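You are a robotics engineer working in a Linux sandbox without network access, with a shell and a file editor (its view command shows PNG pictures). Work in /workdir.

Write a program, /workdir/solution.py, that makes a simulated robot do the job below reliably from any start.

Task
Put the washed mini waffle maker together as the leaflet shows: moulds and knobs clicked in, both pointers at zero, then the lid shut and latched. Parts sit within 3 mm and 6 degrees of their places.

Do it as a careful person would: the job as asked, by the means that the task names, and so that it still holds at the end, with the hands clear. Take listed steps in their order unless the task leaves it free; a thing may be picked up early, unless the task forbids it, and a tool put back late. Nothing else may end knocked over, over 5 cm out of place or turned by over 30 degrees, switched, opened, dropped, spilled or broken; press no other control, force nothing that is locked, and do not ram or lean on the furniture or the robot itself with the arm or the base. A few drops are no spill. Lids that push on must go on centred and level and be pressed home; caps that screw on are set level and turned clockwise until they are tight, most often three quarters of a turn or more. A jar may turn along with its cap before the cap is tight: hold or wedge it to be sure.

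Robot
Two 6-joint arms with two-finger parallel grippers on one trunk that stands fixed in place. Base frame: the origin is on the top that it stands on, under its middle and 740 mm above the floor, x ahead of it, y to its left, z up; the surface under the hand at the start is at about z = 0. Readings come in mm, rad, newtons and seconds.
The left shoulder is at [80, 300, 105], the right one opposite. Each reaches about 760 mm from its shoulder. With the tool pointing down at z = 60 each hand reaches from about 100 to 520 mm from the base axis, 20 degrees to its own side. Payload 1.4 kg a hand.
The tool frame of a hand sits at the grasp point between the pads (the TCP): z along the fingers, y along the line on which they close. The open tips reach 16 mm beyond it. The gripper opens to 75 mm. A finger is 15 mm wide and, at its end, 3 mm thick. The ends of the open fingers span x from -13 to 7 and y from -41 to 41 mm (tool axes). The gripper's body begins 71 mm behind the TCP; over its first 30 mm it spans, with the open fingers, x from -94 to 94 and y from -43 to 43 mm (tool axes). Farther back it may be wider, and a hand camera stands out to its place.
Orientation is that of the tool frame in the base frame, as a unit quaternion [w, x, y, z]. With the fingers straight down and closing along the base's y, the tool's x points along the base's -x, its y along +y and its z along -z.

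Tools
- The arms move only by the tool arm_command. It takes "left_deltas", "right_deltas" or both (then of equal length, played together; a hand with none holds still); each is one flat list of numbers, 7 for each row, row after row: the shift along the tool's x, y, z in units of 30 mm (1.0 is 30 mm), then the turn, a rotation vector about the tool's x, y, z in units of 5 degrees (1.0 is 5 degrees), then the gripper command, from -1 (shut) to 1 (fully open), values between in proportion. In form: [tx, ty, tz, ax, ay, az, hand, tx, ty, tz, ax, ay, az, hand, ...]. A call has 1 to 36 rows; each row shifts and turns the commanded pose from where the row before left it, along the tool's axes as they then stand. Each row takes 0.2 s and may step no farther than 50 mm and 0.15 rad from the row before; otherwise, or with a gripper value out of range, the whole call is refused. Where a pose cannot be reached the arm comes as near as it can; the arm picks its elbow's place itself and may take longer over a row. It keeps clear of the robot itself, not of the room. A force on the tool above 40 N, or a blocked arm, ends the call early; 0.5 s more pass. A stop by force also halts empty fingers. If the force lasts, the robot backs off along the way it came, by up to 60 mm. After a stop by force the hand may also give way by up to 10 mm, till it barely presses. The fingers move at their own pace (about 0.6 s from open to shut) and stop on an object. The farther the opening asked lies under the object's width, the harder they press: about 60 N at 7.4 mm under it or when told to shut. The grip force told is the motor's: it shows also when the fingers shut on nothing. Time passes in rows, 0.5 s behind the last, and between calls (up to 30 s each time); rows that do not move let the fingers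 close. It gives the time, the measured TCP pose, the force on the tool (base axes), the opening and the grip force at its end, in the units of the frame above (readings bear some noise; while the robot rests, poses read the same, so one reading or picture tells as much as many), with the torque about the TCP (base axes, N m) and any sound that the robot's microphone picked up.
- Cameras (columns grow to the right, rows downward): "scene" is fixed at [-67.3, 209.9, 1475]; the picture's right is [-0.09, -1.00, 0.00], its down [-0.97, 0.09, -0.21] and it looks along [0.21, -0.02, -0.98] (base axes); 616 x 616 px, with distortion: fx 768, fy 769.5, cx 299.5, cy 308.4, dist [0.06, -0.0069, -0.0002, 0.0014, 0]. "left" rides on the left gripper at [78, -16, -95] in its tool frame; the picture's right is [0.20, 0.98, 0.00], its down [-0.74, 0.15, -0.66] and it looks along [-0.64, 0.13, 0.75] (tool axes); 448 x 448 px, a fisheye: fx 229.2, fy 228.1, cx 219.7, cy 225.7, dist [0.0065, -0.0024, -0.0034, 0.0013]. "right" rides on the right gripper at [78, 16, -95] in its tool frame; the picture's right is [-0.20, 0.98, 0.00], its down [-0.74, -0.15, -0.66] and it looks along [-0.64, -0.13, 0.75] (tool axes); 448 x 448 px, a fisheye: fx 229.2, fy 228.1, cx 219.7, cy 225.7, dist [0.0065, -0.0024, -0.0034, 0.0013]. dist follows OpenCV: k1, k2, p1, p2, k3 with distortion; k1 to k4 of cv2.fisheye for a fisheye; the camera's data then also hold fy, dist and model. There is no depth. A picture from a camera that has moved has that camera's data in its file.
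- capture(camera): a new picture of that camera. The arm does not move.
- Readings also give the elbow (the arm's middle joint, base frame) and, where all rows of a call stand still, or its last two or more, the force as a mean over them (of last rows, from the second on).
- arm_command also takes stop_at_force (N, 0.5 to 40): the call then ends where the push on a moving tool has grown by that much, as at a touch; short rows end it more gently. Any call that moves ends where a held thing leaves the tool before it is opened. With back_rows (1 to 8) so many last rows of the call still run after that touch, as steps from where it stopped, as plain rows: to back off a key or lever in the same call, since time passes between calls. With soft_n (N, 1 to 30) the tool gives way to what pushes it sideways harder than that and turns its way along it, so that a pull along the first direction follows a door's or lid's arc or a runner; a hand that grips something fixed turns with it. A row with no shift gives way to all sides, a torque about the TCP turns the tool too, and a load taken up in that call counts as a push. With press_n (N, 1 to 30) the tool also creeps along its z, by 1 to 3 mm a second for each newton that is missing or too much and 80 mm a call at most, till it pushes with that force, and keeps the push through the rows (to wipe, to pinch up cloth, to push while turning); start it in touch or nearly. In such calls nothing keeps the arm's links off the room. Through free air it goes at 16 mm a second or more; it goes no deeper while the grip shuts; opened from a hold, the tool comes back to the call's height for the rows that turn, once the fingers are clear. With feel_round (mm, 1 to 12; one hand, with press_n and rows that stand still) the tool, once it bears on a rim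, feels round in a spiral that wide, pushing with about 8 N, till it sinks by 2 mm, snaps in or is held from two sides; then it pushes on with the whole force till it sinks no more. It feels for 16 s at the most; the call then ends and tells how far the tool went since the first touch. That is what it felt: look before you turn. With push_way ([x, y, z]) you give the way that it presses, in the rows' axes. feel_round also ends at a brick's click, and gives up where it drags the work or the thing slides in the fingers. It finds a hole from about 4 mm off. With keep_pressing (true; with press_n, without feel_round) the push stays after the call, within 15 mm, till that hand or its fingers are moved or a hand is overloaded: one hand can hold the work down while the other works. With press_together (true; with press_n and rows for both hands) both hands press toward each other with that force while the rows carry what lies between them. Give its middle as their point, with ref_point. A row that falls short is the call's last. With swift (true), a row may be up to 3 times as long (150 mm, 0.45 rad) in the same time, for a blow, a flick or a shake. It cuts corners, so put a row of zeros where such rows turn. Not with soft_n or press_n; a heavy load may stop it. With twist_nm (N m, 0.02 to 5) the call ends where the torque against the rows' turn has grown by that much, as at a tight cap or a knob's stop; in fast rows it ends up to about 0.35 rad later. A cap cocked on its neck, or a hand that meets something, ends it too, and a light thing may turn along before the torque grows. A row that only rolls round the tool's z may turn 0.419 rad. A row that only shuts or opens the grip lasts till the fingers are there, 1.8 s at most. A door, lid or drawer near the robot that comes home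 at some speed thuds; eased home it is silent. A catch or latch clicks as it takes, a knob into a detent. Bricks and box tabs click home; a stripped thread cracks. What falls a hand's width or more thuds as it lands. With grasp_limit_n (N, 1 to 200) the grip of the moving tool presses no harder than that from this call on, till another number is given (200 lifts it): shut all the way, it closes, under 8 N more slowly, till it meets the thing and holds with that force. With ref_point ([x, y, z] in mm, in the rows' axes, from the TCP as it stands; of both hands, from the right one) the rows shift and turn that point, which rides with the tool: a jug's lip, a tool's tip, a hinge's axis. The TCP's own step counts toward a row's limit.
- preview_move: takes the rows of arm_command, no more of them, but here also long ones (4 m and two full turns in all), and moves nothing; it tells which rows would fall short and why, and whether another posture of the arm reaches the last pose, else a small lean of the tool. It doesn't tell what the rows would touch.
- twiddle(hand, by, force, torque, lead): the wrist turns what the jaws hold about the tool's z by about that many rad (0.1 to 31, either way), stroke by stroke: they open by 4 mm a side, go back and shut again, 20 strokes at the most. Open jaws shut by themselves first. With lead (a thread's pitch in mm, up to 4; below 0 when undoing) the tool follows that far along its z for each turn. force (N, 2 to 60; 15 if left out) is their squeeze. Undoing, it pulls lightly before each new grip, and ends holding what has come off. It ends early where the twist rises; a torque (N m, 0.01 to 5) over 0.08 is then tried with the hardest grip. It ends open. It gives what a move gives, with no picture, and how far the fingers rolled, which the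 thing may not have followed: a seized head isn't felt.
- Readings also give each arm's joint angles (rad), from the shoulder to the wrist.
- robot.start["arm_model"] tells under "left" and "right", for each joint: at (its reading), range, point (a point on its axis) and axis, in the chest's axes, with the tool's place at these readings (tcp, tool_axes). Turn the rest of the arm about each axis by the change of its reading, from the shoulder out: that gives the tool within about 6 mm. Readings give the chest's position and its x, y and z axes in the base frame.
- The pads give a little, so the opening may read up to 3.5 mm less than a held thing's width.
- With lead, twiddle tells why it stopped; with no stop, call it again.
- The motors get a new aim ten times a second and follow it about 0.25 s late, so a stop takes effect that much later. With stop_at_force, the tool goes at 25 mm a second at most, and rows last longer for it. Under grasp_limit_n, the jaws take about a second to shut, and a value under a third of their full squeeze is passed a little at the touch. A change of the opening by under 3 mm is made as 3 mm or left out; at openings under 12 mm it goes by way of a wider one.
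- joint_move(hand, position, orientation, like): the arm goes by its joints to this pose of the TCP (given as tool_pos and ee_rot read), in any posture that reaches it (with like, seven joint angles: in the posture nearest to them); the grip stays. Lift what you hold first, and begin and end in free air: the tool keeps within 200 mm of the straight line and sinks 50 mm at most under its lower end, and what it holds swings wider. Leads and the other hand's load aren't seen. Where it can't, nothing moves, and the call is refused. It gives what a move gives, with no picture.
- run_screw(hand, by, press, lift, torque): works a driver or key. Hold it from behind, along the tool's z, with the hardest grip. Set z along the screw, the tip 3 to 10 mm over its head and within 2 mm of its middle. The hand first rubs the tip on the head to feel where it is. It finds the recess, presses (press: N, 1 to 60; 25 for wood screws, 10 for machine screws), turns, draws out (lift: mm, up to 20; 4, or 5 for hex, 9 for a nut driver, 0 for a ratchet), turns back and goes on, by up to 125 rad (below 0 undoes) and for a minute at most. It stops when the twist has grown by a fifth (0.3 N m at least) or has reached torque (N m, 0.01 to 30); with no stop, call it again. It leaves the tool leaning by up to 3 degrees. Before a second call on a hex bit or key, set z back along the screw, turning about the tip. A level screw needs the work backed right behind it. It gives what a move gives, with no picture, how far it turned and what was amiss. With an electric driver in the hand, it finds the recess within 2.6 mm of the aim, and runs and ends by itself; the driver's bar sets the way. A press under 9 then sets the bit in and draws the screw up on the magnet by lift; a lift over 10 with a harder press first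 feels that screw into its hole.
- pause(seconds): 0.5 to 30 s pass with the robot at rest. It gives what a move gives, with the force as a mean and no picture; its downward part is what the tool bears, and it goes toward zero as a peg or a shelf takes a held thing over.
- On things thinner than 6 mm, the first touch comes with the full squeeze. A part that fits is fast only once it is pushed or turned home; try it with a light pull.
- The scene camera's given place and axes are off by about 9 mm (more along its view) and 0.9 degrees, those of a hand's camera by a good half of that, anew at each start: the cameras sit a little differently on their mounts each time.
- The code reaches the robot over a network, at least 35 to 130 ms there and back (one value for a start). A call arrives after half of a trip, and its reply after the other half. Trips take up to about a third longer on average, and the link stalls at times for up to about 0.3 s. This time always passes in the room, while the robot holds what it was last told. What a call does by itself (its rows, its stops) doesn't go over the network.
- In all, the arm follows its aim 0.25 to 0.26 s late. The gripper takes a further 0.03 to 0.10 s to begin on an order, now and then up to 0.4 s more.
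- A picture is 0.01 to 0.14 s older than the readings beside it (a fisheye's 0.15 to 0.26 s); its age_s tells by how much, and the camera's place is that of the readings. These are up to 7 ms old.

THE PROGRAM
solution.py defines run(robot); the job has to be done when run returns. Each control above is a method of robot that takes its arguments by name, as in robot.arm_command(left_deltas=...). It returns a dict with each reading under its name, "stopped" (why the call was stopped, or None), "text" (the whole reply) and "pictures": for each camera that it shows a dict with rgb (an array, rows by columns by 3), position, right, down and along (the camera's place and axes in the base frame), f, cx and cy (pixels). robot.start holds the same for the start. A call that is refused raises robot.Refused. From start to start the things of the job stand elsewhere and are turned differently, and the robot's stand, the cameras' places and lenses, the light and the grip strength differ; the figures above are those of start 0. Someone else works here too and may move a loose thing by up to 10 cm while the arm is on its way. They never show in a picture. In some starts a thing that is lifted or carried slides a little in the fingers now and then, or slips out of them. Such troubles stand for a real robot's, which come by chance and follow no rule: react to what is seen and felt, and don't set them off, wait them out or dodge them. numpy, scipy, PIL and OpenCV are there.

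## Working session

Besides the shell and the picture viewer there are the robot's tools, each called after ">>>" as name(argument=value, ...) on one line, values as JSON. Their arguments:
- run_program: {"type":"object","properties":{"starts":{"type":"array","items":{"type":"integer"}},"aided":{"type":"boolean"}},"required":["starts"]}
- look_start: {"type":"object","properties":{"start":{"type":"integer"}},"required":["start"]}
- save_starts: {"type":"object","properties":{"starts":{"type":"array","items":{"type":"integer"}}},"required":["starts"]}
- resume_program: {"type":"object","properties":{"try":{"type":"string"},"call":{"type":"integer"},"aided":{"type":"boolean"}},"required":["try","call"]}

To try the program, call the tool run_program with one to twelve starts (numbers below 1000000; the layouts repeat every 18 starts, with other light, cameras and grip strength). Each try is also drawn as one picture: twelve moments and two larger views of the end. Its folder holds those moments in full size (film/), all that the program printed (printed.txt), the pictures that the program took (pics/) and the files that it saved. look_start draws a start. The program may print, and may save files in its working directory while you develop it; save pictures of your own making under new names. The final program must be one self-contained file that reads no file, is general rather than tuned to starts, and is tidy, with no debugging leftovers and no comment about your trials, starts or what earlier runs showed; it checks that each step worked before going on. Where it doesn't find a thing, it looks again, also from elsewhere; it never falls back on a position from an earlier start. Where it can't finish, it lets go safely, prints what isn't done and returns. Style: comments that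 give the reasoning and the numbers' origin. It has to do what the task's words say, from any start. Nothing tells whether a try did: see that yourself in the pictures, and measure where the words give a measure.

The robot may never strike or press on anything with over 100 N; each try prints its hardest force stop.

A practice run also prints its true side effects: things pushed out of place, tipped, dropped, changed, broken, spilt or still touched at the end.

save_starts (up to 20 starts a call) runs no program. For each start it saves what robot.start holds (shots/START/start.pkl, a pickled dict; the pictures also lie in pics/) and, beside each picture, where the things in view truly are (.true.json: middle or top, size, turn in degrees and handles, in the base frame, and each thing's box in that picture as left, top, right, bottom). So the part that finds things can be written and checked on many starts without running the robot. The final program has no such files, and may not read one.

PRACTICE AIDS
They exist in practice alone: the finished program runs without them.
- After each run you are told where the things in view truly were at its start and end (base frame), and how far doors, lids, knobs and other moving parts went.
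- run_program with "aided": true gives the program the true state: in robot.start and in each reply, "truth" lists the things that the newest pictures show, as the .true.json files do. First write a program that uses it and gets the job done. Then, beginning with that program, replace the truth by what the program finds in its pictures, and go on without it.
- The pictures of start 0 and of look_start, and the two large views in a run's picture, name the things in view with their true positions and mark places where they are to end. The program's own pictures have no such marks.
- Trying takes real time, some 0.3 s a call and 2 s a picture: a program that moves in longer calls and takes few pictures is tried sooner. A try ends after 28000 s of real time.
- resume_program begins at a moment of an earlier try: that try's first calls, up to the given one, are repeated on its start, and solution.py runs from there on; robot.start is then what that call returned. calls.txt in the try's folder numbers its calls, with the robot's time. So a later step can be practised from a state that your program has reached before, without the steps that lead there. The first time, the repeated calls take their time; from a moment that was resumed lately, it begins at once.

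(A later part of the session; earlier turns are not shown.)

>>> run_program(starts=[149,150,151,152,153,154,155,156,157,158,133,134])

```text
start 149: the program ran to its end; ended at 1656 s after 832 calls; force stops 0; side effects: none; picture: runs/051_start149/film.png
truly, at the start (base frame, mm): mini waffle maker middle [361.0, 416.0, 28.0], turned -87.0 degrees; drip trough middle [176.0, 295.0, 8.0], turned -116.0 degrees; drip trough middle [267.0, 146.0, 8.0], turned -86.0 degrees; corner cup middle [254.0, 212.0, 8.0], turned -77.0 degrees; corner cup middle [207.0, 219.0, 8.0], turned -102.0 degrees; corner cup middle [340.0, 63.0, 8.0], turned -117.0 degrees; corner cup middle [423.0, 133.0, 8.0], turned -86.0 degrees; mini mould middle [151.0, -4.0, 7.0], turned -99.0 degrees; mini mould middle [258.0, -98.0, 7.0], turned -93.0 degrees; mini mould middle [240.0, -19.0, 7.0], turned -100.0 degrees; mini mould middle [340.0, -102.0, 7.0], turned -89.0 degrees; mini mould middle [410.0, 50.0, 7.0], turned -111.0 degrees; mini mould middle [428.0, -63.0, 7.0], turned -96.0 degrees; mini mould middle [607.0, 3.0, 7.0], turned -82.0 degrees; mini mould middle [529.0, -82.0, 7.0], turned -105.0 degrees; heat knob middle [190.0, 160.0, 9.0], turned -73.0 degrees
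truly, at the end (base frame, mm): mini waffle maker middle [367.0, 380.0, 28.0], turned -92.0 degrees; drip trough middle [308.0, 390.0, 44.0], turned -92.0 degrees; heat knob middle [263.0, 438.0, 46.0], turned -91.0 degrees; timer knob middle [260.0, 344.0, 46.0], turned -93.0 degrees; raspberry middle [403.0, -270.0, 14.0], turned 63.0 degrees; raspberry middle [353.0, -270.0, 14.0], turned -78.0 degrees; blueberry middle [453.0, -270.0, 12.0], turned 94.0 degrees; blueberry middle [403.0, -221.0, 12.0], turned 0.0 degrees; raspberry middle [353.0, -221.0, 14.0], turned -31.0 degrees; fruit dish middle [378.0, -221.0, 6.0], turned -90.0 degrees; blueberry middle [453.0, -221.0, 12.0], turned 141.0 degrees; raspberry middle [303.0, -270.0, 14.0], turned 141.0 degrees; raspberry middle [303.0, -221.0, 14.0], turned -172.0 degrees; blueberry middle [403.0, -172.0, 12.0], turned 47.0 degrees; butter ball middle [503.0, -221.0, 13.0], turned 0.0 degrees; raspberry middle [353.0, -172.0, 14.0], turned 16.0 degrees
truly, parts that move: waffle maker lid turns from 0 (shut) to 180 (open) degrees: 180 at the start, -0 to 180 on the way, -0 at the end; lid latch turns from 0 (shut) to 90 (open) degrees: 90 at the start, 0 to 90 on the way, 0 at the end
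Trying again: the mould is not seen under the hand
undone []
real 2111 cpu 134 pics 133

start 150: the program ran to its end; ended at 1502 s after 722 calls; force stops 1, the hardest at 40 N; side effects: none; picture: runs/051_start150/film.png
truly, at the start (base frame, mm): mini waffle maker middle [382.0, 488.0, 28.0], turned -92.0 degrees; drip trough middle [185.0, 434.0, 8.0], turned -89.0 degrees; drip trough middle [146.0, 312.0, 8.0], turned -88.0 degrees; corner cup middle [226.0, 325.0, 8.0], turned -70.0 degrees; corner cup middle [163.0, 203.0, 8.0], turned -56.0 degrees; corner cup middle [257.0, 243.0, 8.0], turned -62.0 degrees; corner cup middle [485.0, 194.0, 8.0], turned -94.0 degrees; mini mould middle [264.0, 93.0, 7.0], turned -90.0 degrees; mini mould middle [132.0, 120.0, 7.0], turned -101.0 degrees; mini mould middle [409.0, 163.0, 7.0], turned -99.0 degrees; mini mould middle [327.0, 10.0, 7.0], turned -82.0 degrees; mini mould middle [383.0, 86.0, 7.0], turned -94.0 degrees; mini mould middle [415.0, 8.0, 7.0], turned -93.0 degrees; mini mould middle [495.0, 99.0, 7.0], turned -87.0 degrees; mini mould middle [584.0, 63.0, 7.0], turned -76.0 degrees; heat knob middle [229.0, 187.0, 9.0], turned -72.0 degrees
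truly, at the end (base frame, mm): mini waffle maker middle [381.0, 470.0, 28.0], turned -92.0 degrees; drip trough middle [322.0, 481.0, 44.0], turned -92.0 degrees; heat knob middle [277.0, 529.0, 46.0], turned -89.0 degrees; timer knob middle [274.0, 435.0, 46.0], turned -91.0 degrees; raspberry middle [403.0, -170.0, 14.0], turned 63.0 degrees; big waffle middle [358.0, -410.0, 19.0], turned -90.0 degrees; raspberry middle [353.0, -170.0, 14.0], turned -78.0 degrees; breakfast plate middle [358.0, -410.0, 8.0], turned -90.0 degrees; blueberry middle [453.0, -170.0, 12.0], turned 94.0 degrees; raspberry middle [303.0, -170.0, 14.0], turned 141.0 degrees; blueberry middle [403.0, -121.0, 12.0], turned 0.0 degrees; raspberry middle [353.0, -121.0, 14.0], turned -31.0 degrees; fruit dish middle [378.0, -121.0, 6.0], turned -90.0 degrees; blueberry middle [453.0, -121.0, 12.0], turned 141.0 degrees; raspberry middle [253.0, -170.0, 14.0], turned 0.0 degrees; raspberry middle [303.0, -121.0, 14.0], turned -172.0 degrees
truly, parts that move: waffle maker lid turns from 0 (shut) to 180 (open) degrees: 180 at the start, -0 to 180 on the way, -0 at the end; lid latch turns from 0 (shut) to 90 (open) degrees: 46.1 at the start, -0 to 46.1 on the way, -0 at the end
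Trying again: the fingers met something over the mould
Trying again: the drip trough does not sit right
undone []
real 2033 cpu 133 pics 128

start 151: the program ran to its end; ended at 1104 s after 442 calls; force stops 0; side effects: none; picture: runs/051_start151/film.png
truly, at the start (base frame, mm): mini waffle maker middle [354.0, 390.0, 28.0], turned -81.0 degrees; drip trough middle [267.0, 227.0, 8.0], turned -90.0 degrees; drip trough middle [266.0, 131.0, 8.0], turned -96.0 degrees; corner cup middle [173.0, 211.0, 8.0], turned -67.0 degrees; corner cup middle [200.0, 114.0, 8.0], turned -92.0 degrees; corner cup middle [327.0, 80.0, 8.0], turned -68.0 degrees; corner cup middle [495.0, 82.0, 8.0], turned -100.0 degrees; mini mould middle [149.0, 14.0, 7.0], turned -92.0 degrees; mini mould middle [146.0, -82.0, 7.0], turned -103.0 degrees; mini mould middle [254.0, -40.0, 7.0], turned -61.0 degrees; mini mould middle [338.0, -56.0, 7.0], turned -104.0 degrees; mini mould middle [425.0, -12.0, 7.0], turned -81.0 degrees; mini mould middle [418.0, -96.0, 7.0], turned -90.0 degrees; mini mould middle [576.0, -35.0, 7.0], turned -90.0 degrees; mini mould middle [491.0, -96.0, 7.0], turned -87.0 degrees; heat knob middle [215.0, 36.0, 9.0], turned -57.0 degrees
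truly, at the end (base frame, mm): mini waffle maker middle [355.0, 390.0, 28.0], turned -81.0 degrees; drip trough middle [268.0, 234.0, 11.0], turned -60.0 degrees; drip trough middle [460.0, 416.0, 44.0], turned -81.0 degrees; corner cup middle [173.0, 211.0, 8.0], turned -67.0 degrees; corner cup middle [200.0, 114.0, 8.0], turned -92.0 degrees; corner cup middle [327.0, 80.0, 8.0], turned -68.0 degrees; corner cup middle [495.0, 82.0, 8.0], turned -100.0 degrees; mini mould middle [406.0, 442.0, 43.0], turned 9.0 degrees; mini mould middle [337.0, 431.0, 43.0], turned 9.0 degrees; mini mould middle [417.0, 373.0, 43.0], turned 9.0 degrees; mini mould middle [348.0, 362.0, 43.0], turned -81.0 degrees; mini mould middle [435.0, 261.0, 43.0], turned 9.0 degrees; mini mould middle [446.0, 192.0, 43.0], turned 9.0 degrees; mini mould middle [377.0, 181.0, 43.0], turned 9.0 degrees; mini mould middle [366.0, 250.0, 43.0], turned 9.0 degrees; heat knob middle [215.0, 36.0, 9.0], turned -57.0 degrees
Trying again: the arm was stopped: stopped in row 9 (left hand): the held thing left the tool; the commanded pose is now the measured one
Trying again: the drip trough has slipped from the fingers
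Stopped: a drip trough could not be put into its seat
undone ['drip trough (1) not seated', 'corner cup (4) not seated', 'heat knob (1) not seated', 'timer knob (1) not seated', 'lid not shut', 'lid not latched']
real 1454 cpu 183 pics 119

start 152: the program ran to its end; ended at 1322 s after 644 calls; force stops 2, the hardest at 40 N; side effects: none; picture: runs/051_start152/film.png
truly, at the start (base frame, mm): mini waffle maker middle [374.0, 480.0, 28.0], turned -84.0 degrees; drip trough middle [195.0, 428.0, 8.0], turned -88.0 degrees; drip trough middle [162.0, 248.0, 8.0], turned -79.0 degrees; corner cup middle [124.0, 453.0, 8.0], turned -54.0 degrees; corner cup middle [247.0, 281.0, 8.0], turned -65.0 degrees; corner cup middle [243.0, 225.0, 8.0], turned -84.0 degrees; corner cup middle [492.0, 127.0, 8.0], turned -119.0 degrees; mini mould middle [143.0, 110.0, 7.0], turned -68.0 degrees; mini mould middle [256.0, 39.0, 7.0], turned -88.0 degrees; mini mould middle [343.0, 93.0, 7.0], turned -95.0 degrees; mini mould middle [347.0, -3.0, 7.0], turned -92.0 degrees; mini mould middle [419.0, 112.0, 7.0], turned -79.0 degrees; mini mould middle [428.0, 1.0, 7.0], turned -91.0 degrees; mini mould middle [572.0, 82.0, 7.0], turned -97.0 degrees; mini mould middle [580.0, -10.0, 7.0], turned -92.0 degrees; heat knob middle [211.0, 122.0, 9.0], turned -90.0 degrees
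truly, at the end (base frame, mm): mini waffle maker middle [383.0, 464.0, 28.0], turned -93.0 degrees; drip trough middle [324.0, 475.0, 44.0], turned -93.0 degrees; heat knob middle [280.0, 525.0, 46.0], turned -92.0 degrees; timer knob middle [275.0, 431.0, 46.0], turned -93.0 degrees; big waffle middle [358.0, -410.0, 19.0], turned -90.0 degrees; raspberry middle [403.0, -170.0, 14.0], turned 63.0 degrees; raspberry middle [353.0, -170.0, 14.0], turned -78.0 degrees; breakfast plate middle [358.0, -410.0, 8.0], turned -90.0 degrees; blueberry middle [453.0, -170.0, 12.0], turned 94.0 degrees; raspberry middle [303.0, -170.0, 14.0], turned 141.0 degrees; blueberry middle [403.0, -121.0, 12.0], turned 0.0 degrees; raspberry middle [353.0, -121.0, 14.0], turned -31.0 degrees; fruit dish middle [378.0, -121.0, 6.0], turned -90.0 degrees; blueberry middle [453.0, -121.0, 12.0], turned 141.0 degrees; raspberry middle [253.0, -170.0, 14.0], turned 0.0 degrees; raspberry middle [303.0, -121.0, 14.0], turned -172.0 degrees
truly, parts that move: waffle maker lid turns from 0 (shut) to 180 (open) degrees: 180 at the start, -0 to 180 on the way, -0 at the end; lid latch turns from 0 (shut) to 90 (open) degrees: 90 at the start, 90 to 90 on the way, 90 at the end
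undone []
real 1865 cpu 105 pics 107

start 153: the program ran to its end; ended at 1651 s after 806 calls; force stops 0; side effects: heart raspberry was pushed out of place; picture: runs/051_start153/film.png
truly, at the start (base frame, mm): mini waffle maker middle [373.0, 486.0, 28.0], turned -92.0 degrees; drip trough middle [174.0, 448.0, 8.0], turned -115.0 degrees; drip trough middle [158.0, 309.0, 8.0], turned -94.0 degrees; corner cup middle [212.0, 331.0, 8.0], turned -88.0 degrees; corner cup middle [238.0, 246.0, 8.0], turned -127.0 degrees; corner cup middle [339.0, 144.0, 8.0], turned -96.0 degrees; corner cup middle [498.0, 189.0, 8.0], turned -93.0 degrees; mini mould middle [150.0, 134.0, 7.0], turned -62.0 degrees; mini mould middle [161.0, 19.0, 7.0], turned -66.0 degrees; mini mould middle [276.0, 79.0, 7.0], turned -96.0 degrees; mini mould middle [288.0, 5.0, 7.0], turned -93.0 degrees; mini mould middle [407.0, 139.0, 7.0], turned -116.0 degrees; mini mould middle [399.0, 45.0, 7.0], turned -113.0 degrees; mini mould middle [582.0, 121.0, 7.0], turned -104.0 degrees; mini mould middle [569.0, 28.0, 7.0], turned -120.0 degrees; heat knob middle [183.0, 206.0, 9.0], turned -118.0 degrees
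truly, at the end (base frame, mm): mini waffle maker middle [373.0, 473.0, 28.0], turned -93.0 degrees; drip trough middle [314.0, 486.0, 44.0], turned -93.0 degrees; corner cup middle [317.0, 544.0, 44.0], turned -101.0 degrees; corner cup middle [478.0, 418.0, 44.0], turned -10.0 degrees; corner cup middle [310.0, 428.0, 44.0], turned 103.0 degrees; mini mould middle [430.0, 444.0, 43.0], turned -93.0 degrees; mini mould middle [361.0, 448.0, 43.0], turned -3.0 degrees; heat knob middle [271.0, 535.0, 46.0], turned -93.0 degrees; timer knob middle [265.0, 441.0, 46.0], turned -94.0 degrees; big waffle middle [358.0, -410.0, 19.0], turned -90.0 degrees; raspberry middle [403.0, -170.0, 14.0], turned 63.0 degrees; raspberry middle [353.0, -170.0, 14.0], turned -78.0 degrees; breakfast plate middle [358.0, -410.0, 8.0], turned -90.0 degrees; blueberry middle [453.0, -170.0, 12.0], turned 94.0 degrees; raspberry middle [297.0, -161.0, 14.0], turned 99.0 degrees; blueberry middle [403.0, -121.0, 12.0], turned 0.0 degrees
Trying again: the mould does not go into its seat
Trying again: the fingers closed to 0.0 mm on the drip trough
Trying again: the drip trough is not seen under the hand
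undone []
real 2241 cpu 203 pics 151

start 154: the program ran to its end; ended at 841 s after 331 calls; force stops 2, the hardest at 40 N; side effects: none; picture: runs/051_start154/film.png
truly, at the start (base frame, mm): mini waffle maker middle [371.0, 412.0, 28.0], turned -88.0 degrees; drip trough middle [264.0, 232.0, 8.0], turned -95.0 degrees; drip trough middle [135.0, 220.0, 8.0], turned -57.0 degrees; corner cup middle [328.0, 112.0, 8.0], turned -114.0 degrees; corner cup middle [188.0, 107.0, 8.0], turned -86.0 degrees; corner cup middle [462.0, 118.0, 8.0], turned -76.0 degrees; corner cup middle [497.0, 61.0, 8.0], turned -117.0 degrees; mini mould middle [127.0, 34.0, 7.0], turned -67.0 degrees; mini mould middle [181.0, -80.0, 7.0], turned -113.0 degrees; mini mould middle [328.0, -22.0, 7.0], turned -95.0 degrees; mini mould middle [323.0, -102.0, 7.0], turned -90.0 degrees; mini mould middle [413.0, 42.0, 7.0], turned -60.0 degrees; mini mould middle [418.0, -67.0, 7.0], turned -97.0 degrees; mini mould middle [576.0, -5.0, 7.0], turned -63.0 degrees; mini mould middle [583.0, -114.0, 7.0], turned -110.0 degrees; heat knob middle [107.0, 154.0, 9.0], turned -99.0 degrees
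truly, at the end (base frame, mm): mini waffle maker middle [371.0, 412.0, 28.0], turned -88.0 degrees; drip trough middle [264.0, 232.0, 8.0], turned -95.0 degrees; drip trough middle [135.0, 220.0, 8.0], turned -57.0 degrees; corner cup middle [328.0, 112.0, 8.0], turned -114.0 degrees; corner cup middle [188.0, 107.0, 8.0], turned -86.0 degrees; corner cup middle [462.0, 118.0, 8.0], turned -76.0 degrees; corner cup middle [497.0, 61.0, 8.0], turned -117.0 degrees; mini mould middle [428.0, 457.0, 43.0], turned 2.0 degrees; mini mould middle [430.0, 387.0, 43.0], turned 2.0 degrees; mini mould middle [358.0, 455.0, 43.0], turned 2.0 degrees; mini mould middle [434.0, 273.0, 43.0], turned 2.0 degrees; mini mould middle [360.0, 385.0, 43.0], turned 2.0 degrees; mini mould middle [436.0, 203.0, 43.0], turned -88.0 degrees; mini mould middle [364.0, 271.0, 43.0], turned 2.0 degrees; mini mould middle [533.0, -85.0, 27.0], turned -116.0 degrees; heat knob middle [107.0, 154.0, 9.0], turned -99.0 degrees
Stopped: a mould could not be put into its seat
undone ['mould (1) not seated', 'drip trough (2) not seated', 'corner cup (4) not seated', 'heat knob (1) not seated', 'timer knob (1) not seated', 'lid not shut', 'lid not latched']
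real 1167 cpu 162 pics 92

start 155: the program ran to its end; ended at 1471 s after 741 calls; force stops 0; side effects: none; picture: runs/051_start155/film.png
truly, at the start (base frame, mm): mini waffle maker middle [388.0, 477.0, 28.0], turned -92.0 degrees; drip trough middle [202.0, 415.0, 8.0], turned -98.0 degrees; drip trough middle [261.0, 221.0, 8.0], turned -92.0 degrees; corner cup middle [175.0, 299.0, 8.0], turned -110.0 degrees; corner cup middle [373.0, 187.0, 8.0], turned -101.0 degrees; corner cup middle [446.0, 165.0, 8.0], turned -111.0 degrees; mini mould middle [208.0, 92.0, 7.0], turned -82.0 degrees; mini mould middle [196.0, 14.0, 7.0], turned -97.0 degrees; mini mould middle [337.0, 77.0, 7.0], turned -99.0 degrees; mini mould middle [333.0, 4.0, 7.0], turned -90.0 degrees; mini mould middle [432.0, 83.0, 7.0], turned -88.0 degrees; mini mould middle [423.0, 7.0, 7.0], turned -91.0 degrees; mini mould middle [625.0, 100.0, 7.0], turned -101.0 degrees; mini mould middle [537.0, 71.0, 7.0], turned -124.0 degrees; heat knob middle [215.0, 184.0, 9.0], turned -100.0 degrees; timer knob middle [275.0, 141.0, 9.0], turned -102.0 degrees
truly, at the end (base frame, mm): mini waffle maker middle [388.0, 476.0, 28.0], turned -93.0 degrees; drip trough middle [328.0, 487.0, 44.0], turned -92.0 degrees; corner cup middle [326.0, 430.0, 44.0], turned -76.0 degrees; heat knob middle [285.0, 536.0, 46.0], turned -92.0 degrees; timer knob middle [280.0, 442.0, 46.0], turned -92.0 degrees; big waffle middle [358.0, -410.0, 19.0], turned -90.0 degrees; raspberry middle [403.0, -170.0, 14.0], turned 63.0 degrees; raspberry middle [353.0, -170.0, 14.0], turned -78.0 degrees; breakfast plate middle [358.0, -410.0, 8.0], turned -90.0 degrees; blueberry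 middle [453.0, -170.0, 12.0], turned 94.0 degrees; raspberry middle [303.0, -170.0, 14.0], turned 141.0 degrees; blueberry middle [403.0, -121.0, 12.0], turned 0.0 degrees; raspberry middle [353.0, -121.0, 14.0], turned -31.0 degrees; fruit dish middle [378.0, -121.0, 6.0], turned -90.0 degrees; blueberry middle [453.0, -121.0, 12.0], turned 141.0 degrees; raspberry middle [253.0, -170.0, 14.0], turned 0.0 degrees
Trying again: the mould is not seen under the hand
Trying again: the fingers met something over the corner cup
undone []
real 1967 cpu 123 pics 123

start 156: the program ran to its end; ended at 1383 s after 699 calls; force stops 0; side effects: none; picture: runs/051_start156/film.png
truly, at the start (base frame, mm): mini waffle maker middle [367.0, 491.0, 28.0], turned -77.0 degrees; drip trough middle [267.0, 327.0, 8.0], turned -90.0 degrees; drip trough middle [157.0, 322.0, 8.0], turned -104.0 degrees; corner cup middle [138.0, 447.0, 8.0], turned -83.0 degrees; corner cup middle [205.0, 229.0, 8.0], turned -109.0 degrees; corner cup middle [358.0, 196.0, 8.0], turned -115.0 degrees; corner cup middle [467.0, 193.0, 8.0], turned -111.0 degrees; mini mould middle [128.0, 160.0, 7.0], turned -66.0 degrees; mini mould middle [188.0, 54.0, 7.0], turned -79.0 degrees; mini mould middle [304.0, 86.0, 7.0], turned -105.0 degrees; mini mould middle [344.0, -1.0, 7.0], turned -93.0 degrees; mini mould middle [411.0, 97.0, 7.0], turned -101.0 degrees; mini mould middle [416.0, 17.0, 7.0], turned -89.0 degrees; mini mould middle [489.0, 90.0, 7.0], turned -97.0 degrees; mini mould middle [602.0, 18.0, 7.0], turned -81.0 degrees; heat knob middle [211.0, 156.0, 9.0], turned -96.0 degrees
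truly, at the end (base frame, mm): mini waffle maker middle [377.0, 462.0, 28.0], turned -94.0 degrees; drip trough middle [318.0, 474.0, 44.0], turned -94.0 degrees; heat knob middle [275.0, 524.0, 46.0], turned -94.0 degrees; timer knob middle [269.0, 430.0, 46.0], turned -95.0 degrees; big waffle middle [358.0, -410.0, 19.0], turned -90.0 degrees; raspberry middle [403.0, -170.0, 14.0], turned 63.0 degrees; raspberry middle [353.0, -170.0, 14.0], turned -78.0 degrees; breakfast plate middle [358.0, -410.0, 8.0], turned -90.0 degrees; blueberry middle [453.0, -170.0, 12.0], turned 94.0 degrees; raspberry middle [303.0, -170.0, 14.0], turned 141.0 degrees; blueberry middle [403.0, -121.0, 12.0], turned 0.0 degrees; raspberry middle [353.0, -121.0, 14.0], turned -31.0 degrees; fruit dish middle [378.0, -121.0, 6.0], turned -90.0 degrees; blueberry middle [453.0, -121.0, 12.0], turned 141.0 degrees; raspberry middle [253.0, -170.0, 14.0], turned 0.0 degrees; raspberry middle [303.0, -121.0, 14.0], turned -172.0 degrees
truly, parts that move: waffle maker lid turns from 0 (shut) to 180 (open) degrees: 180 at the start, -0 to 180 on the way, -0 at the end; lid latch turns from 0 (shut) to 90 (open) degrees: 90 at the start, 90 to 90 on the way, 90 at the end
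Trying again: the arm was stopped: stopped in row 10 (left hand): the held thing left the tool; the commanded pose is now the measured one
Trying again: the arm was stopped: stopped in row 10 (left hand): the held thing left the tool; the commanded pose is now the measured one
Trying again: the arm was stopped: stopped in row 8 (left hand): the held thing left the tool; the commanded pose is now the measured one
Trying again: the corner cup stays 8 mm over its seat
undone []
real 1898 cpu 131 pics 124

start 157: the program ran to its end; ended at 1593 s after 782 calls; force stops 0; side effects: none; picture: runs/051_start157/film.png
truly, at the start (base frame, mm): mini waffle maker middle [396.0, 391.0, 28.0], turned -88.0 degrees; drip trough middle [180.0, 344.0, 8.0], turned -113.0 degrees; drip trough middle [284.0, 183.0, 8.0], turned -72.0 degrees; corner cup middle [184.0, 229.0, 8.0], turned -86.0 degrees; corner cup middle [253.0, 261.0, 8.0], turned -89.0 degrees; corner cup middle [307.0, 100.0, 8.0], turned -89.0 degrees; corner cup middle [392.0, 91.0, 8.0], turned -59.0 degrees; mini mould middle [153.0, 27.0, 7.0], turned -110.0 degrees; mini mould middle [258.0, -86.0, 7.0], turned -86.0 degrees; mini mould middle [324.0, -7.0, 7.0], turned -93.0 degrees; mini mould middle [343.0, -85.0, 7.0], turned -83.0 degrees; mini mould middle [429.0, -16.0, 7.0], turned -93.0 degrees; mini mould middle [419.0, -96.0, 7.0], turned -91.0 degrees; mini mould middle [592.0, -29.0, 7.0], turned -126.0 degrees; mini mould middle [495.0, -90.0, 7.0], turned -85.0 degrees; heat knob middle [220.0, 62.0, 9.0], turned -88.0 degrees
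truly, at the end (base frame, mm): mini waffle maker middle [399.0, 381.0, 28.0], turned -91.0 degrees; drip trough middle [339.0, 390.0, 44.0], turned -90.0 degrees; corner cup middle [340.0, 448.0, 44.0], turned -144.0 degrees; corner cup middle [339.0, 331.0, 44.0], turned -83.0 degrees; heat knob middle [294.0, 437.0, 46.0], turned -90.0 degrees; timer knob middle [293.0, 343.0, 46.0], turned -90.0 degrees; raspberry middle [403.0, -270.0, 14.0], turned 63.0 degrees; raspberry middle [353.0, -270.0, 14.0], turned -78.0 degrees; blueberry middle [453.0, -270.0, 12.0], turned 94.0 degrees; blueberry middle [403.0, -221.0, 12.0], turned 0.0 degrees; raspberry middle [353.0, -221.0, 14.0], turned -31.0 degrees; fruit dish middle [378.0, -221.0, 6.0], turned -90.0 degrees; blueberry middle [453.0, -221.0, 12.0], turned 141.0 degrees; raspberry middle [303.0, -270.0, 14.0], turned 141.0 degrees; raspberry middle [303.0, -221.0, 14.0], turned -172.0 degrees; blueberry middle [403.0, -172.0, 12.0], turned 47.0 degrees
truly, parts that move: waffle maker lid turns from 0 (shut) to 180 (open) degrees: 180 at the start, -0 to 180 on the way, -0 at the end; lid latch turns from 0 (shut) to 90 (open) degrees: 90 at the start, 0 to 90 on the way, 0 at the end
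Trying again: the arm was stopped: stopped in row 8 (left hand): the held thing left the tool; the commanded pose is now the measured one
Trying again: the drip trough has slipped from the fingers
undone []
real 2110 cpu 157 pics 145

start 158: the program ran to its end; ended at 1332 s after 673 calls; force stops 1, the hardest at 40 N; side effects: none; picture: runs/051_start158/film.png
truly, at the start (base frame, mm): mini waffle maker middle [391.0, 471.0, 28.0], turned -90.0 degrees; drip trough middle [167.0, 386.0, 8.0], turned -78.0 degrees; drip trough middle [263.0, 252.0, 8.0], turned -81.0 degrees; corner cup middle [221.0, 405.0, 8.0], turned -70.0 degrees; corner cup middle [201.0, 315.0, 8.0], turned -119.0 degrees; corner cup middle [332.0, 154.0, 8.0], turned -80.0 degrees; corner cup middle [534.0, 141.0, 8.0], turned -106.0 degrees; mini mould middle [142.0, 183.0, 7.0], turned -77.0 degrees; mini mould middle [144.0, 80.0, 7.0], turned -105.0 degrees; mini mould middle [278.0, 80.0, 7.0], turned -91.0 degrees; mini mould middle [305.0, 9.0, 7.0], turned -88.0 degrees; mini mould middle [423.0, 116.0, 7.0], turned -82.0 degrees; mini mould middle [421.0, 0.0, 7.0], turned -94.0 degrees; mini mould middle [633.0, 125.0, 7.0], turned -84.0 degrees; mini mould middle [539.0, 4.0, 7.0], turned -85.0 degrees; heat knob middle [227.0, 178.0, 9.0], turned -55.0 degrees
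truly, at the end (base frame, mm): mini waffle maker middle [392.0, 470.0, 28.0], turned -90.0 degrees; drip trough middle [332.0, 479.0, 44.0], turned 90.0 degrees; corner cup middle [331.0, 421.0, 44.0], turned -12.0 degrees; mini mould middle [380.0, 444.0, 43.0], turned -90.0 degrees; heat knob middle [286.0, 526.0, 46.0], turned -91.0 degrees; timer knob middle [285.0, 432.0, 46.0], turned -92.0 degrees; big waffle middle [358.0, -410.0, 19.0], turned -90.0 degrees; raspberry middle [403.0, -170.0, 14.0], turned 63.0 degrees; raspberry middle [353.0, -170.0, 14.0], turned -78.0 degrees; breakfast plate middle [358.0, -410.0, 8.0], turned -90.0 degrees; blueberry middle [453.0, -170.0, 12.0], turned 94.0 degrees; raspberry middle [303.0, -170.0, 14.0], turned 141.0 degrees; blueberry middle [403.0, -121.0, 12.0], turned 0.0 degrees; raspberry middle [353.0, -121.0, 14.0], turned -31.0 degrees; fruit dish middle [378.0, -121.0, 6.0], turned -90.0 degrees; blueberry middle [453.0, -121.0, 12.0], turned 141.0 degrees
undone []
real 1856 cpu 116 pics 109

start 133: the program ran to its end; ended at 1197 s after 558 calls; force stops 0; side effects: none; picture: runs/051_start133/film.png
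truly, at the start (base frame, mm): mini waffle maker middle [354.0, 390.0, 28.0], turned -81.0 degrees; drip trough middle [267.0, 227.0, 8.0], turned -90.0 degrees; drip trough middle [266.0, 131.0, 8.0], turned -96.0 degrees; corner cup middle [173.0, 211.0, 8.0], turned -67.0 degrees; corner cup middle [200.0, 114.0, 8.0], turned -92.0 degrees; corner cup middle [327.0, 80.0, 8.0], turned -68.0 degrees; corner cup middle [495.0, 82.0, 8.0], turned -100.0 degrees; mini mould middle [149.0, 14.0, 7.0], turned -92.0 degrees; mini mould middle [146.0, -82.0, 7.0], turned -103.0 degrees; mini mould middle [254.0, -40.0, 7.0], turned -61.0 degrees; mini mould middle [338.0, -56.0, 7.0], turned -104.0 degrees; mini mould middle [425.0, -12.0, 7.0], turned -81.0 degrees; mini mould middle [418.0, -96.0, 7.0], turned -90.0 degrees; mini mould middle [576.0, -35.0, 7.0], turned -90.0 degrees; mini mould middle [491.0, -96.0, 7.0], turned -87.0 degrees; heat knob middle [215.0, 36.0, 9.0], turned -57.0 degrees
truly, at the end (base frame, mm): mini waffle maker middle [355.0, 390.0, 28.0], turned -81.0 degrees; drip trough middle [294.0, 390.0, 44.0], turned -81.0 degrees; drip trough middle [460.0, 415.0, 44.0], turned -81.0 degrees; corner cup middle [448.0, 473.0, 47.0], turned -92.0 degrees; corner cup middle [304.0, 332.0, 44.0], turned -58.0 degrees; corner cup middle [469.0, 358.0, 44.0], turned 44.0 degrees; corner cup middle [285.0, 447.0, 44.0], turned -47.0 degrees; mini mould middle [406.0, 443.0, 43.0], turned 9.0 degrees; mini mould middle [377.0, 181.0, 43.0], turned 9.0 degrees; mini mould middle [417.0, 373.0, 43.0], turned 9.0 degrees; mini mould middle [337.0, 432.0, 43.0], turned -81.0 degrees; mini mould middle [348.0, 362.0, 43.0], turned 9.0 degrees;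 mini mould middle [446.0, 192.0, 43.0], turned 9.0 degrees; mini mould middle [366.0, 250.0, 43.0], turned 9.0 degrees; mini mould middle [435.0, 261.0, 43.0], turned -81.0 degrees; heat knob middle [215.0, 36.0, 9.0], turned -57.0 degrees
Trying again: the arm was stopped: stopped in row 7 (left hand): the held thing left the tool; the commanded pose is now the measured one
Trying again: the arm was stopped: stopped in row 6 (left hand): the held thing left the tool; the commanded pose is now the measured one
Trying again: the arm was stopped: stopped in row 16 (left hand): the held thing left the tool; the commanded pose is now the measured one
Trying again: the hand has no free way to (434, 478, 94)
Trying again: the hand has no free way to (434, 478, 94)
Trying again: the hand has no free way to (434, 478, 94)
Trying again: the hand has no free way to (434, 478, 94)
Trying again: the hand has no free way to (434, 478, 94)
Trying again: the hand has no free way to (434, 478, 94)
Trying again: the hand has no free way to (434, 478, 94)
Trying again: the hand has no free way to (434, 478, 94)
Trying again: the hand has no free way to (434, 478, 94)
Trying again: the hand has no free way to (434, 478, 94)
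Stopped: a corner cup could not be put into its seat
undone ['corner cup (1) not seated', 'heat knob (1) not seated', 'timer knob (1) not seated', 'lid not shut', 'lid not latched']
real 1512 cpu 117 pics 114

start 134: the program ran to its end; ended at 1309 s after 660 calls; force stops 0; side effects: none; picture: runs/051_start134/film.png
truly, at the start (base frame, mm): mini waffle maker middle [374.0, 480.0, 28.0], turned -84.0 degrees; drip trough middle [195.0, 428.0, 8.0], turned -88.0 degrees; drip trough middle [162.0, 248.0, 8.0], turned -79.0 degrees; corner cup middle [124.0, 453.0, 8.0], turned -54.0 degrees; corner cup middle [247.0, 281.0, 8.0], turned -65.0 degrees; corner cup middle [243.0, 225.0, 8.0], turned -84.0 degrees; corner cup middle [492.0, 127.0, 8.0], turned -119.0 degrees; mini mould middle [143.0, 110.0, 7.0], turned -68.0 degrees; mini mould middle [256.0, 39.0, 7.0], turned -88.0 degrees; mini mould middle [343.0, 93.0, 7.0], turned -95.0 degrees; mini mould middle [347.0, -3.0, 7.0], turned -92.0 degrees; mini mould middle [419.0, 112.0, 7.0], turned -79.0 degrees; mini mould middle [428.0, 1.0, 7.0], turned -91.0 degrees; mini mould middle [572.0, 82.0, 7.0], turned -97.0 degrees; mini mould middle [580.0, -10.0, 7.0], turned -92.0 degrees; heat knob middle [211.0, 122.0, 9.0], turned -90.0 degrees
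truly, at the end (base frame, mm): mini waffle maker middle [381.0, 463.0, 28.0], turned -93.0 degrees; drip trough middle [322.0, 475.0, 44.0], turned -93.0 degrees; corner cup middle [325.0, 533.0, 44.0], turned -145.0 degrees; corner cup middle [319.0, 417.0, 44.0], turned 88.0 degrees; heat knob middle [279.0, 524.0, 46.0], turned -94.0 degrees; timer knob middle [273.0, 430.0, 46.0], turned -93.0 degrees; big waffle middle [358.0, -410.0, 19.0], turned -90.0 degrees; raspberry middle [403.0, -170.0, 14.0], turned 63.0 degrees; raspberry middle [353.0, -170.0, 14.0], turned -78.0 degrees; breakfast plate middle [358.0, -410.0, 8.0], turned -90.0 degrees; blueberry middle [453.0, -170.0, 12.0], turned 94.0 degrees; raspberry middle [303.0, -170.0, 14.0], turned 141.0 degrees; blueberry middle [403.0, -121.0, 12.0], turned 0.0 degrees; raspberry middle [353.0, -121.0, 14.0], turned -31.0 degrees; fruit dish middle [378.0, -121.0, 6.0], turned -90.0 degrees; blueberry middle [453.0, -121.0, 12.0], turned 141.0 degrees
truly, parts that move: waffle maker lid turns from 0 (shut) to 180 (open) degrees: 180 at the start, -0 to 180 on the way, -0 at the end; lid latch turns from 0 (shut) to 90 (open) degrees: 90 at the start, 0 to 90 on the way, 0 at the end
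Trying again: the drip trough has shifted in the fingers
undone []
real 1848 cpu 112 pics 113
```

```bash
cd /workdir
for s in 152 156; do echo == $s; tail -8 runs/051_start$s/notes.txt | cut -c1-150; done; echo == 154; tail -42 runs/051_start154/notes.txt | cut -c1-170; echo == 133; tail -52 runs/051_start133/notes.txt | cut -c1-150 | head -32
```

```text
== 152
627 p105   lean [-117.9    0.1   76.5] 11.63 [-9.8 -0.8  1.3]
628 p105   lean [-116.5    0.3   76.8] 11.72 [-10.4  -0.2   2.3]
629 p105   lean [-115.1   -0.    76.2] 11.80 [-8.5  2.   2.7]
630 p105   lean [-114.8    0.    76.2] 11.79 [-9.9  1.2  5.4]
631 p105   SOUND ['heard: click']
631 p105   lean [-114.1   -0.1   76.2] 12.04 [-8.7  2.8  6.1]
632 p105   lean [-113.9   -0.1   76.1] 12.04 [-11.5   3.1   5.9]
639 p105 STATE closed t 1308.20
== 156
682 p122   lean [-118.5    0.1   75.9] 11.52 [-10.9  -2.1   0.7]
683 p122   lean [-118.1    0.1   75.9] 11.52 [-11.7  -0.9   1.8]
684 p122   lean [-117.6    0.1   76. ] 11.60 [-10.9   0.4   1.5]
685 p122   lean [-115.2   -0.1   76.3] 12.09 [-12.5  -0.5   2.9]
686 p122   SOUND ['heard: click']
686 p122   lean [-114.9   -0.1   76.3] 12.18 [-13.4   1.3   2.7]
687 p122   lean [-114.6    0.1   76.5] 12.26 [-13.5   2.3   4.5]
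694 p122 STATE closed t 1368.70
== 154
162 p36   held 0.78 87 2 [-1.   0.6  0.5  0.1  0.1  0.1]
162 p36   maker 0.79 272 [-0.6 -0.8  0.1 -0.1 -0.3 -0. ]
165 p37   held 0.75 82 2 [-0.3  0.5 -0.3  0.3 -0.3  0.1]
165 p37   maker 0.68 228 [ 0.6  1.2 -0.5  0.3 -0.4  0.6]
168 p38   held 0.74 81 2 [-0.3  0.6 -0.2  0.4 -0.4  0.3]
168 p38   maker 0.73 241 [-1.  -1.2  0.4 -0.1 -0.2 -0.6]
171 p38   down [ 0.3 -0.3  0.8  0.3 -0.1  0. ]
172 p38   press 12 [439.3 203.5  61. ] [19.7  1.3] 0
173 p38   press 20 [439.1 203.6  60.2] [20.7  1.1] 0
174 p38   press 25 [438.4 203.8  58.8] [21.3  1.1] 1
175 p38     eased [-9.4  3.8  7.1]
180 p38 STATE mould t 388.90
183 p39 drag [-140.     0.2    0. ]
183 p39 hold mould [583.8  -3.8] 0 None lean 30.00 cost 40.52
186 p40   refit 0.87 97 [-1.6  0.   0.5 -0.1 -0.1 -0.3]
188 p40   came down [-1.4  1.1  3.7] [1, 2]
189 p40   left 142.34 13.78 [0.8 0.3 3.6]
190 p40   left 106.02 13.22 [ 7.6 -2.8  4.8]
191 p40   left 43.79 12.29 [ 6.9 -2.8  3.9]
192 p40   left -0.80 11.53 [ 6.9 -2.6  4.3]
200 p41   hint mould 0.27 37 2.71
202 p42 mould [ -34.5 -148.3] from [447.8  -8.4] cost 5.76 pitch 15.00
205 p43   refit 0.87 113 [ 1.7  0.3 -0.1  0.  -0.1 -0.1]
207 p43   came down [-0.7  0.1  0.6] [1, 2]
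208 p43   gripped 52.80 [-0.2  0.6  0.7  0.3 -0.3  0.1]
211 p44   held 0.68 76 2 [-0.3  0.8  1.3  0.1 -0.5  0.2]
211 p44   maker 0.77 391 [ 0.6  0.4  0.   0.  -0.  -0. ]
213 p45   held 0.72 78 2 [ 0.3  0.6  0.5  0.5 -0.1  0.1]
213 p45   maker 0.78 432 [ 0.1  0.2  0.1  0.1 -0.2  0.1]
215 p45   down [ 0.1 -0.1  1.  -0.1 -0.2  0.3]
216 p45   press 12 [368.7 271.8  60.2] [14.7  1.1] 0
217 p45   press 20 [368.2 271.8  58.7] [15.2  1.2] 1
218 p45     eased [-6.1  2.2  3.6]
223 p45 STATE mould t 481.70
226 p46 drag [-149.8  116.9    0. ]
226 p46 hold mould [ 591.8 -115.1] 0 None lean 36.00 cost 78.58
229 p47   refit 0.82 88 [ 0.1  2.5  2.6 -0.1  0.   0.4]
231 p47   came down [ 0.6 -0.9  4.2] [1, 2]
232 p47   left 192.59 13.97 [ 2.7 -0.5  3.8]
233 p47   left 155.69 13.63 [ 7.  -3.   4.4]
242 p48   hint mould 0.35 33 3.53
244 p49   hint mould 0.24 27 4.38
== 133
516 p103   lie 1.00 0.46 0.65 [-1.9 -1.1  2. ]
517 p103   tight way -15.31 -15.31 8.71
519 p104   maker 0.75 443 [-1.8  1.2 -0.1  0.2 -0.3  0. ]
519 p104   lie 1.00 0.35 0.64 [-2.8 -1.6  2. ]
519 p104   TRUE lie [-2.8 -1.6  2. ] none
519 p104   tight way -18.06 11.36 -18.06
519 p104 TROUBLE the hand has no free way to (434, 478, 94)
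523 p105   maker 0.75 422 [ 0.3 -0.3  0.4  0.2 -0.5 -0. ]
523 p105   lie 1.00 0.30 0.55 [-2.8 -1.6  2. ]
523 p105   TRUE lie [-2.8 -1.6  2. ] none
523 p105   tight way -17.70 22.53 -17.70
523 p105 TROUBLE the hand has no free way to (434, 478, 94)
527 p106   maker 0.76 425 [-0.1  0.1  0.2  0.2 -0.5  0.1]
527 p106   lie 1.00 0.28 0.56 [-2.8 -1.6  2. ]
527 p106   TRUE lie [-2.8 -1.6  2. ] none
527 p106   tight way -17.98 22.47 -17.98
527 p106 TROUBLE the hand has no free way to (434, 478, 94)
531 p107   maker 0.76 426 [ 0.3  0.1  0.5  0.3 -0.5 -0. ]
531 p107   lie 1.00 0.30 0.55 [-2.8 -1.6  2. ]
531 p107   TRUE lie [-2.8 -1.6  2. ] none
531 p107   tight way -18.07 21.75 -18.07
531 p107 TROUBLE the hand has no free way to (434, 478, 94)
535 p108   maker 0.76 424 [-0.1  0.1  0.2  0.3 -0.5 -0. ]
535 p108   lie 1.00 0.32 0.50 [-2.8 -1.6  2. ]
535 p108   TRUE lie [-2.8 -1.6  2. ] none
535 p108   tight way -18.07 22.23 -18.07
535 p108 TROUBLE the hand has no free way to (434, 478, 94)
539 p109   maker 0.76 426 [-0.3  0.1  0.2  0.3 -0.5 -0. ]
539 p109   lie 1.00 0.33 0.49 [-2.8 -1.6  2. ]
539 p109   TRUE lie [-2.8 -1.6  2. ] none
539 p109   tight way -18.01 21.68 -18.01
539 p109 TROUBLE the hand has no free way to (434, 478, 94)
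```

```bash
cd /workdir; echo == 153; grep -v "  maker\|  held\|  TRUE\|  lie\|  down\|  gripped\|  press\|  eased\|  came\|  lid \|  refit\|creep\|  slid\|  pull\|FINAL" runs/051_start153/notes.txt | cut -c1-330 | head -90; echo == 151; tail -14 runs/051_start151/notes.txt | cut -c1-170
```

```text
== 153
2 p-1   TEXT arm_command left joints allow a turn about the tool's z of: [2.094, -2.094]
3 p-1   TEXT capture taken
29 p13 calibrated 5 0.85
29 p13 maker [391.9 489.4] -2.58 wall 621.15
31 p14 (moul 143.00 132.00 1.80) (moul 155.00 16.00 0.90) (heat 176.00 205.00 2.60) (corn 536.00 139.00 0.30) (drip 273.00 -182.00 0.20) (drip 401.00 -393.00 0.10) (corn 58.00 -365.00 0.20) (corn 517.00 17.00 0.30) (corn -6.00 -391.00 0.10) (corn 376.00 -286.00 0.20) (corn 336.00 -282.00 0.20) (moul 270.00 76.00 1.70) (moul 282.
31 p14 STATE x t 72.90
33 p15 mould [35. 35.] from [401.8 134.5] cost 1.91 pitch 5.00
56 p18 STATE mould t 148.40
59 p19 mould [ 35. -35.] from [270.1  76. ] cost 5.93 pitch 5.00
80 p22 STATE mould t 193.20
83 p23 mould [-35.  35.] from [154.6  15.3] cost 8.10 pitch 5.00
103 p26 STATE mould t 237.50
106 p27 mould [-35. -35.] from [281.7   1.4] cost 4.10 pitch 5.00
126 p30 STATE mould t 281.60
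129 p31 mould [  35.5 -148.3] from [392.5  41.3] cost 1.13 pitch 5.00
151 p34 STATE mould t 326.10
154 p35 mould [  35.5 -218.3] from [143.2 131.5] cost 4.14 pitch 5.00
174 p38 STATE mould t 367.90
177 p39   hint mould 0.70 65 0.52
177 p39 drag [-64.8   5.2   0. ]
177 p39 hold mould [577. 116.] 0 None lean 18.00 cost 22.58
186 p40   left 64.79 13.00 [-2.7  1.1  4.3]
187 p40   left 32.55 13.20 [ 8.4 -2.5  4.7]
188 p40   left -2.22 12.66 [ 7.3 -2.   5.1]
196 p41 mould [ -34.5 -148.3] from [499.2 128.5] cost 4.57 pitch 5.00
220 p44 STATE mould t 459.80
223 p45 drag [-78.8  43.5   0. ]
223 p45 hold mould [564.2  21.9] 0 None lean 24.00 cost 28.34
229 p46   left 91.06 13.86 [-1.4  0.7  4.4]
230 p46   left 60.11 13.72 [ 7.5 -4.4  5.2]
231 p46   left 1.14 13.36 [ 6.  -3.6  4.7]
240 p47   hint mould 0.20 26 0.88
242 p48 mould [ -34.5 -218.3] from [471.3  69.8] cost 3.00 pitch 10.00
295 p55 TROUBLE the mould does not go into its seat
300 p55 set down at [251.8  71.8]
303 p55   set [ 1.3 -2.2 -4.2]
311 p56 mould [ -34.5 -218.3] from [252.5  70.8] cost 7.08 pitch 5.00
331 p59 STATE mould t 660.00
335 p60 drip trough [84.  0.] from [167.2 444.6] cost 7.45 pitch 10.00
353 p64 STATE drip trough t 708.10
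406 p89 drip trough [-84.   0.] from [ 273.4 -184.3] cost 34.47 pitch 28.00
413 p90 TROUBLE the fingers closed to 0.0 mm on the drip trough
419 p90   tight way -2.73 -2.73 26.35
421 p91   hint drip trough 0.49 25 1.77
423 p92   hint drip trough 0.37 19 3.44
425 p93 drag [ 21.6 113.    0. ]
425 p93 hold drip trough [151.8 306.8] 36 None lean 6.00 cost 114.43
428 p94 TROUBLE the drip trough is not seen under the hand
436 p95   hint drip trough 0.11 4 1.46
438 p96   hint drip trough 0.08 3 3.75
441 p97   hint drip trough 0.09 5 4.02
444 p98 drag [  -3.7 -114.9    0. ]
444 p98 hold drip trough [136.4 252.8] 34.00 22 lean 36.00 cost 88.55
446 p98   TEXT arm_command left hand out of reach, approached as far as the arm can: row 21 (row 21: the arm would meet the robot's body; short by 9.0 mm and 0.0 rad)
478 p100 drip trough [-84.   0.] from [134.6 137.4] cost 5.98 pitch 5.00
496 p104 STATE drip trough t 1094.50
499 p105 corner cup [ 84.  -57.8] from [332.  140.9] cost 16.70 pitch 5.00
517 p109 STATE corner cup t 1136.80
520 p110 corner cup [-84.  -57.8] from [492.6 184.1] cost 17.76 pitch 5.00
541 p114 STATE corner cup t 1188.30
545 p115 corner cup [-84.   57.8] from [231.4 244.1] cost 24.41 pitch 0.00
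563 p119 STATE corner cup t 1238.00
566 p120 corner cup [84.  57.8] from [205.3 328.5] cost 31.86 pitch 20.00
585 p124 STATE corner cup t 1284.20
586 p124   tight way -13.19 -13.19 65.77
588 p125 heat knob [-130.    46.6] from [176.7 203.3] cost 29.76 pitch 15.00
610 p129   reading 0.66 21 5.00 [0.6 0.6 0.  0.  0.  0.4]
610 p129 STATE heat knob t 1331.50
613 p130 timer knob [-130.   -46.6] from [226.7 158.8] cost 3.53 pitch 5.00
633 p134   reading 0.97 39 0.00 [-0.1 -0.2  0.   0.  -0.1 -0.3]
633 p134 STATE timer knob t 1373.50
636 p135 STATE drip trough t 1377.90
640 p137 STATE drip trough t 1386.60
642 p138 STATE corner cup t 1391.50
644 p139 STATE corner cup t 1396.20
646 p140 STATE corner cup t 1401.60
648 p141 STATE corner cup t 1407.90
649 p141 STATE all t 1407.90
653 p142 straddle [-0.2  1.1 -0.3  0.2 -0.1  0. ]
654 p142 pinch 41.80
682 p144 straddle [-0.2  1.5 -0.2  0.5 -0.5  0. ]
683 p144 pinch 41.80
705 p146 straddle [-0.3  1.2 -0.5  0.4  0.  -0. ]
706 p146 pinch 41.80
706 p146 lid to [175.  36.   0.] 4.00 44.00 14.00
738 p146   SOUND ['heard: thud']
745 p147   knobs 0.86 63 [ 1.1  0.8  0.2  0.   0.  -0.3]
745 p147 flap (0 25)
748 p148   knobs 0.82 68 [ 1.2 -0.4  0.3  0.   0.  -0.3]
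750 p148 straddle [ 0.4 -0.5 -1.2  0.   0.2 -0.1]
== 151
307 p59 TROUBLE the arm was stopped: stopped in row 9 (left hand): the held thing left the tool; the commanded pose is now the measured one
309 p59 set down at [250.7  69.2]
310 p59 TROUBLE the drip trough has slipped from the fingers
316 p59 LOST at [254.2  68.4  31.7] [-162.1 -318.2   31.7]
324 p62   maker 0.70 461 [-2.1 -1.4 -0.4  0.2  0.   0. ]
324 p62   lie 1.00 0.23 0.43 [-7.  0.  4.]
326 p63   maker 0.65 402 [-0.1 -0.9 -0.9  0.   0.1 -0.2]
326 p63   lie 1.00 0.22 0.45 [-5.5  0.   4. ]
328 p64   maker 0.82 406 [-1.4  1.1 -1.3  0.2  0.1  0.3]
328 p64   lie 1.00 0.23 0.26 [-0. -7.  4.]
328 p64   TRUE lie None none
432 p116   hint drip trough 0.24 12 2.17
434 p117   hint drip trough 0.38 15 4.17
437 p118   hint drip trough 0.33 17 2.97
```

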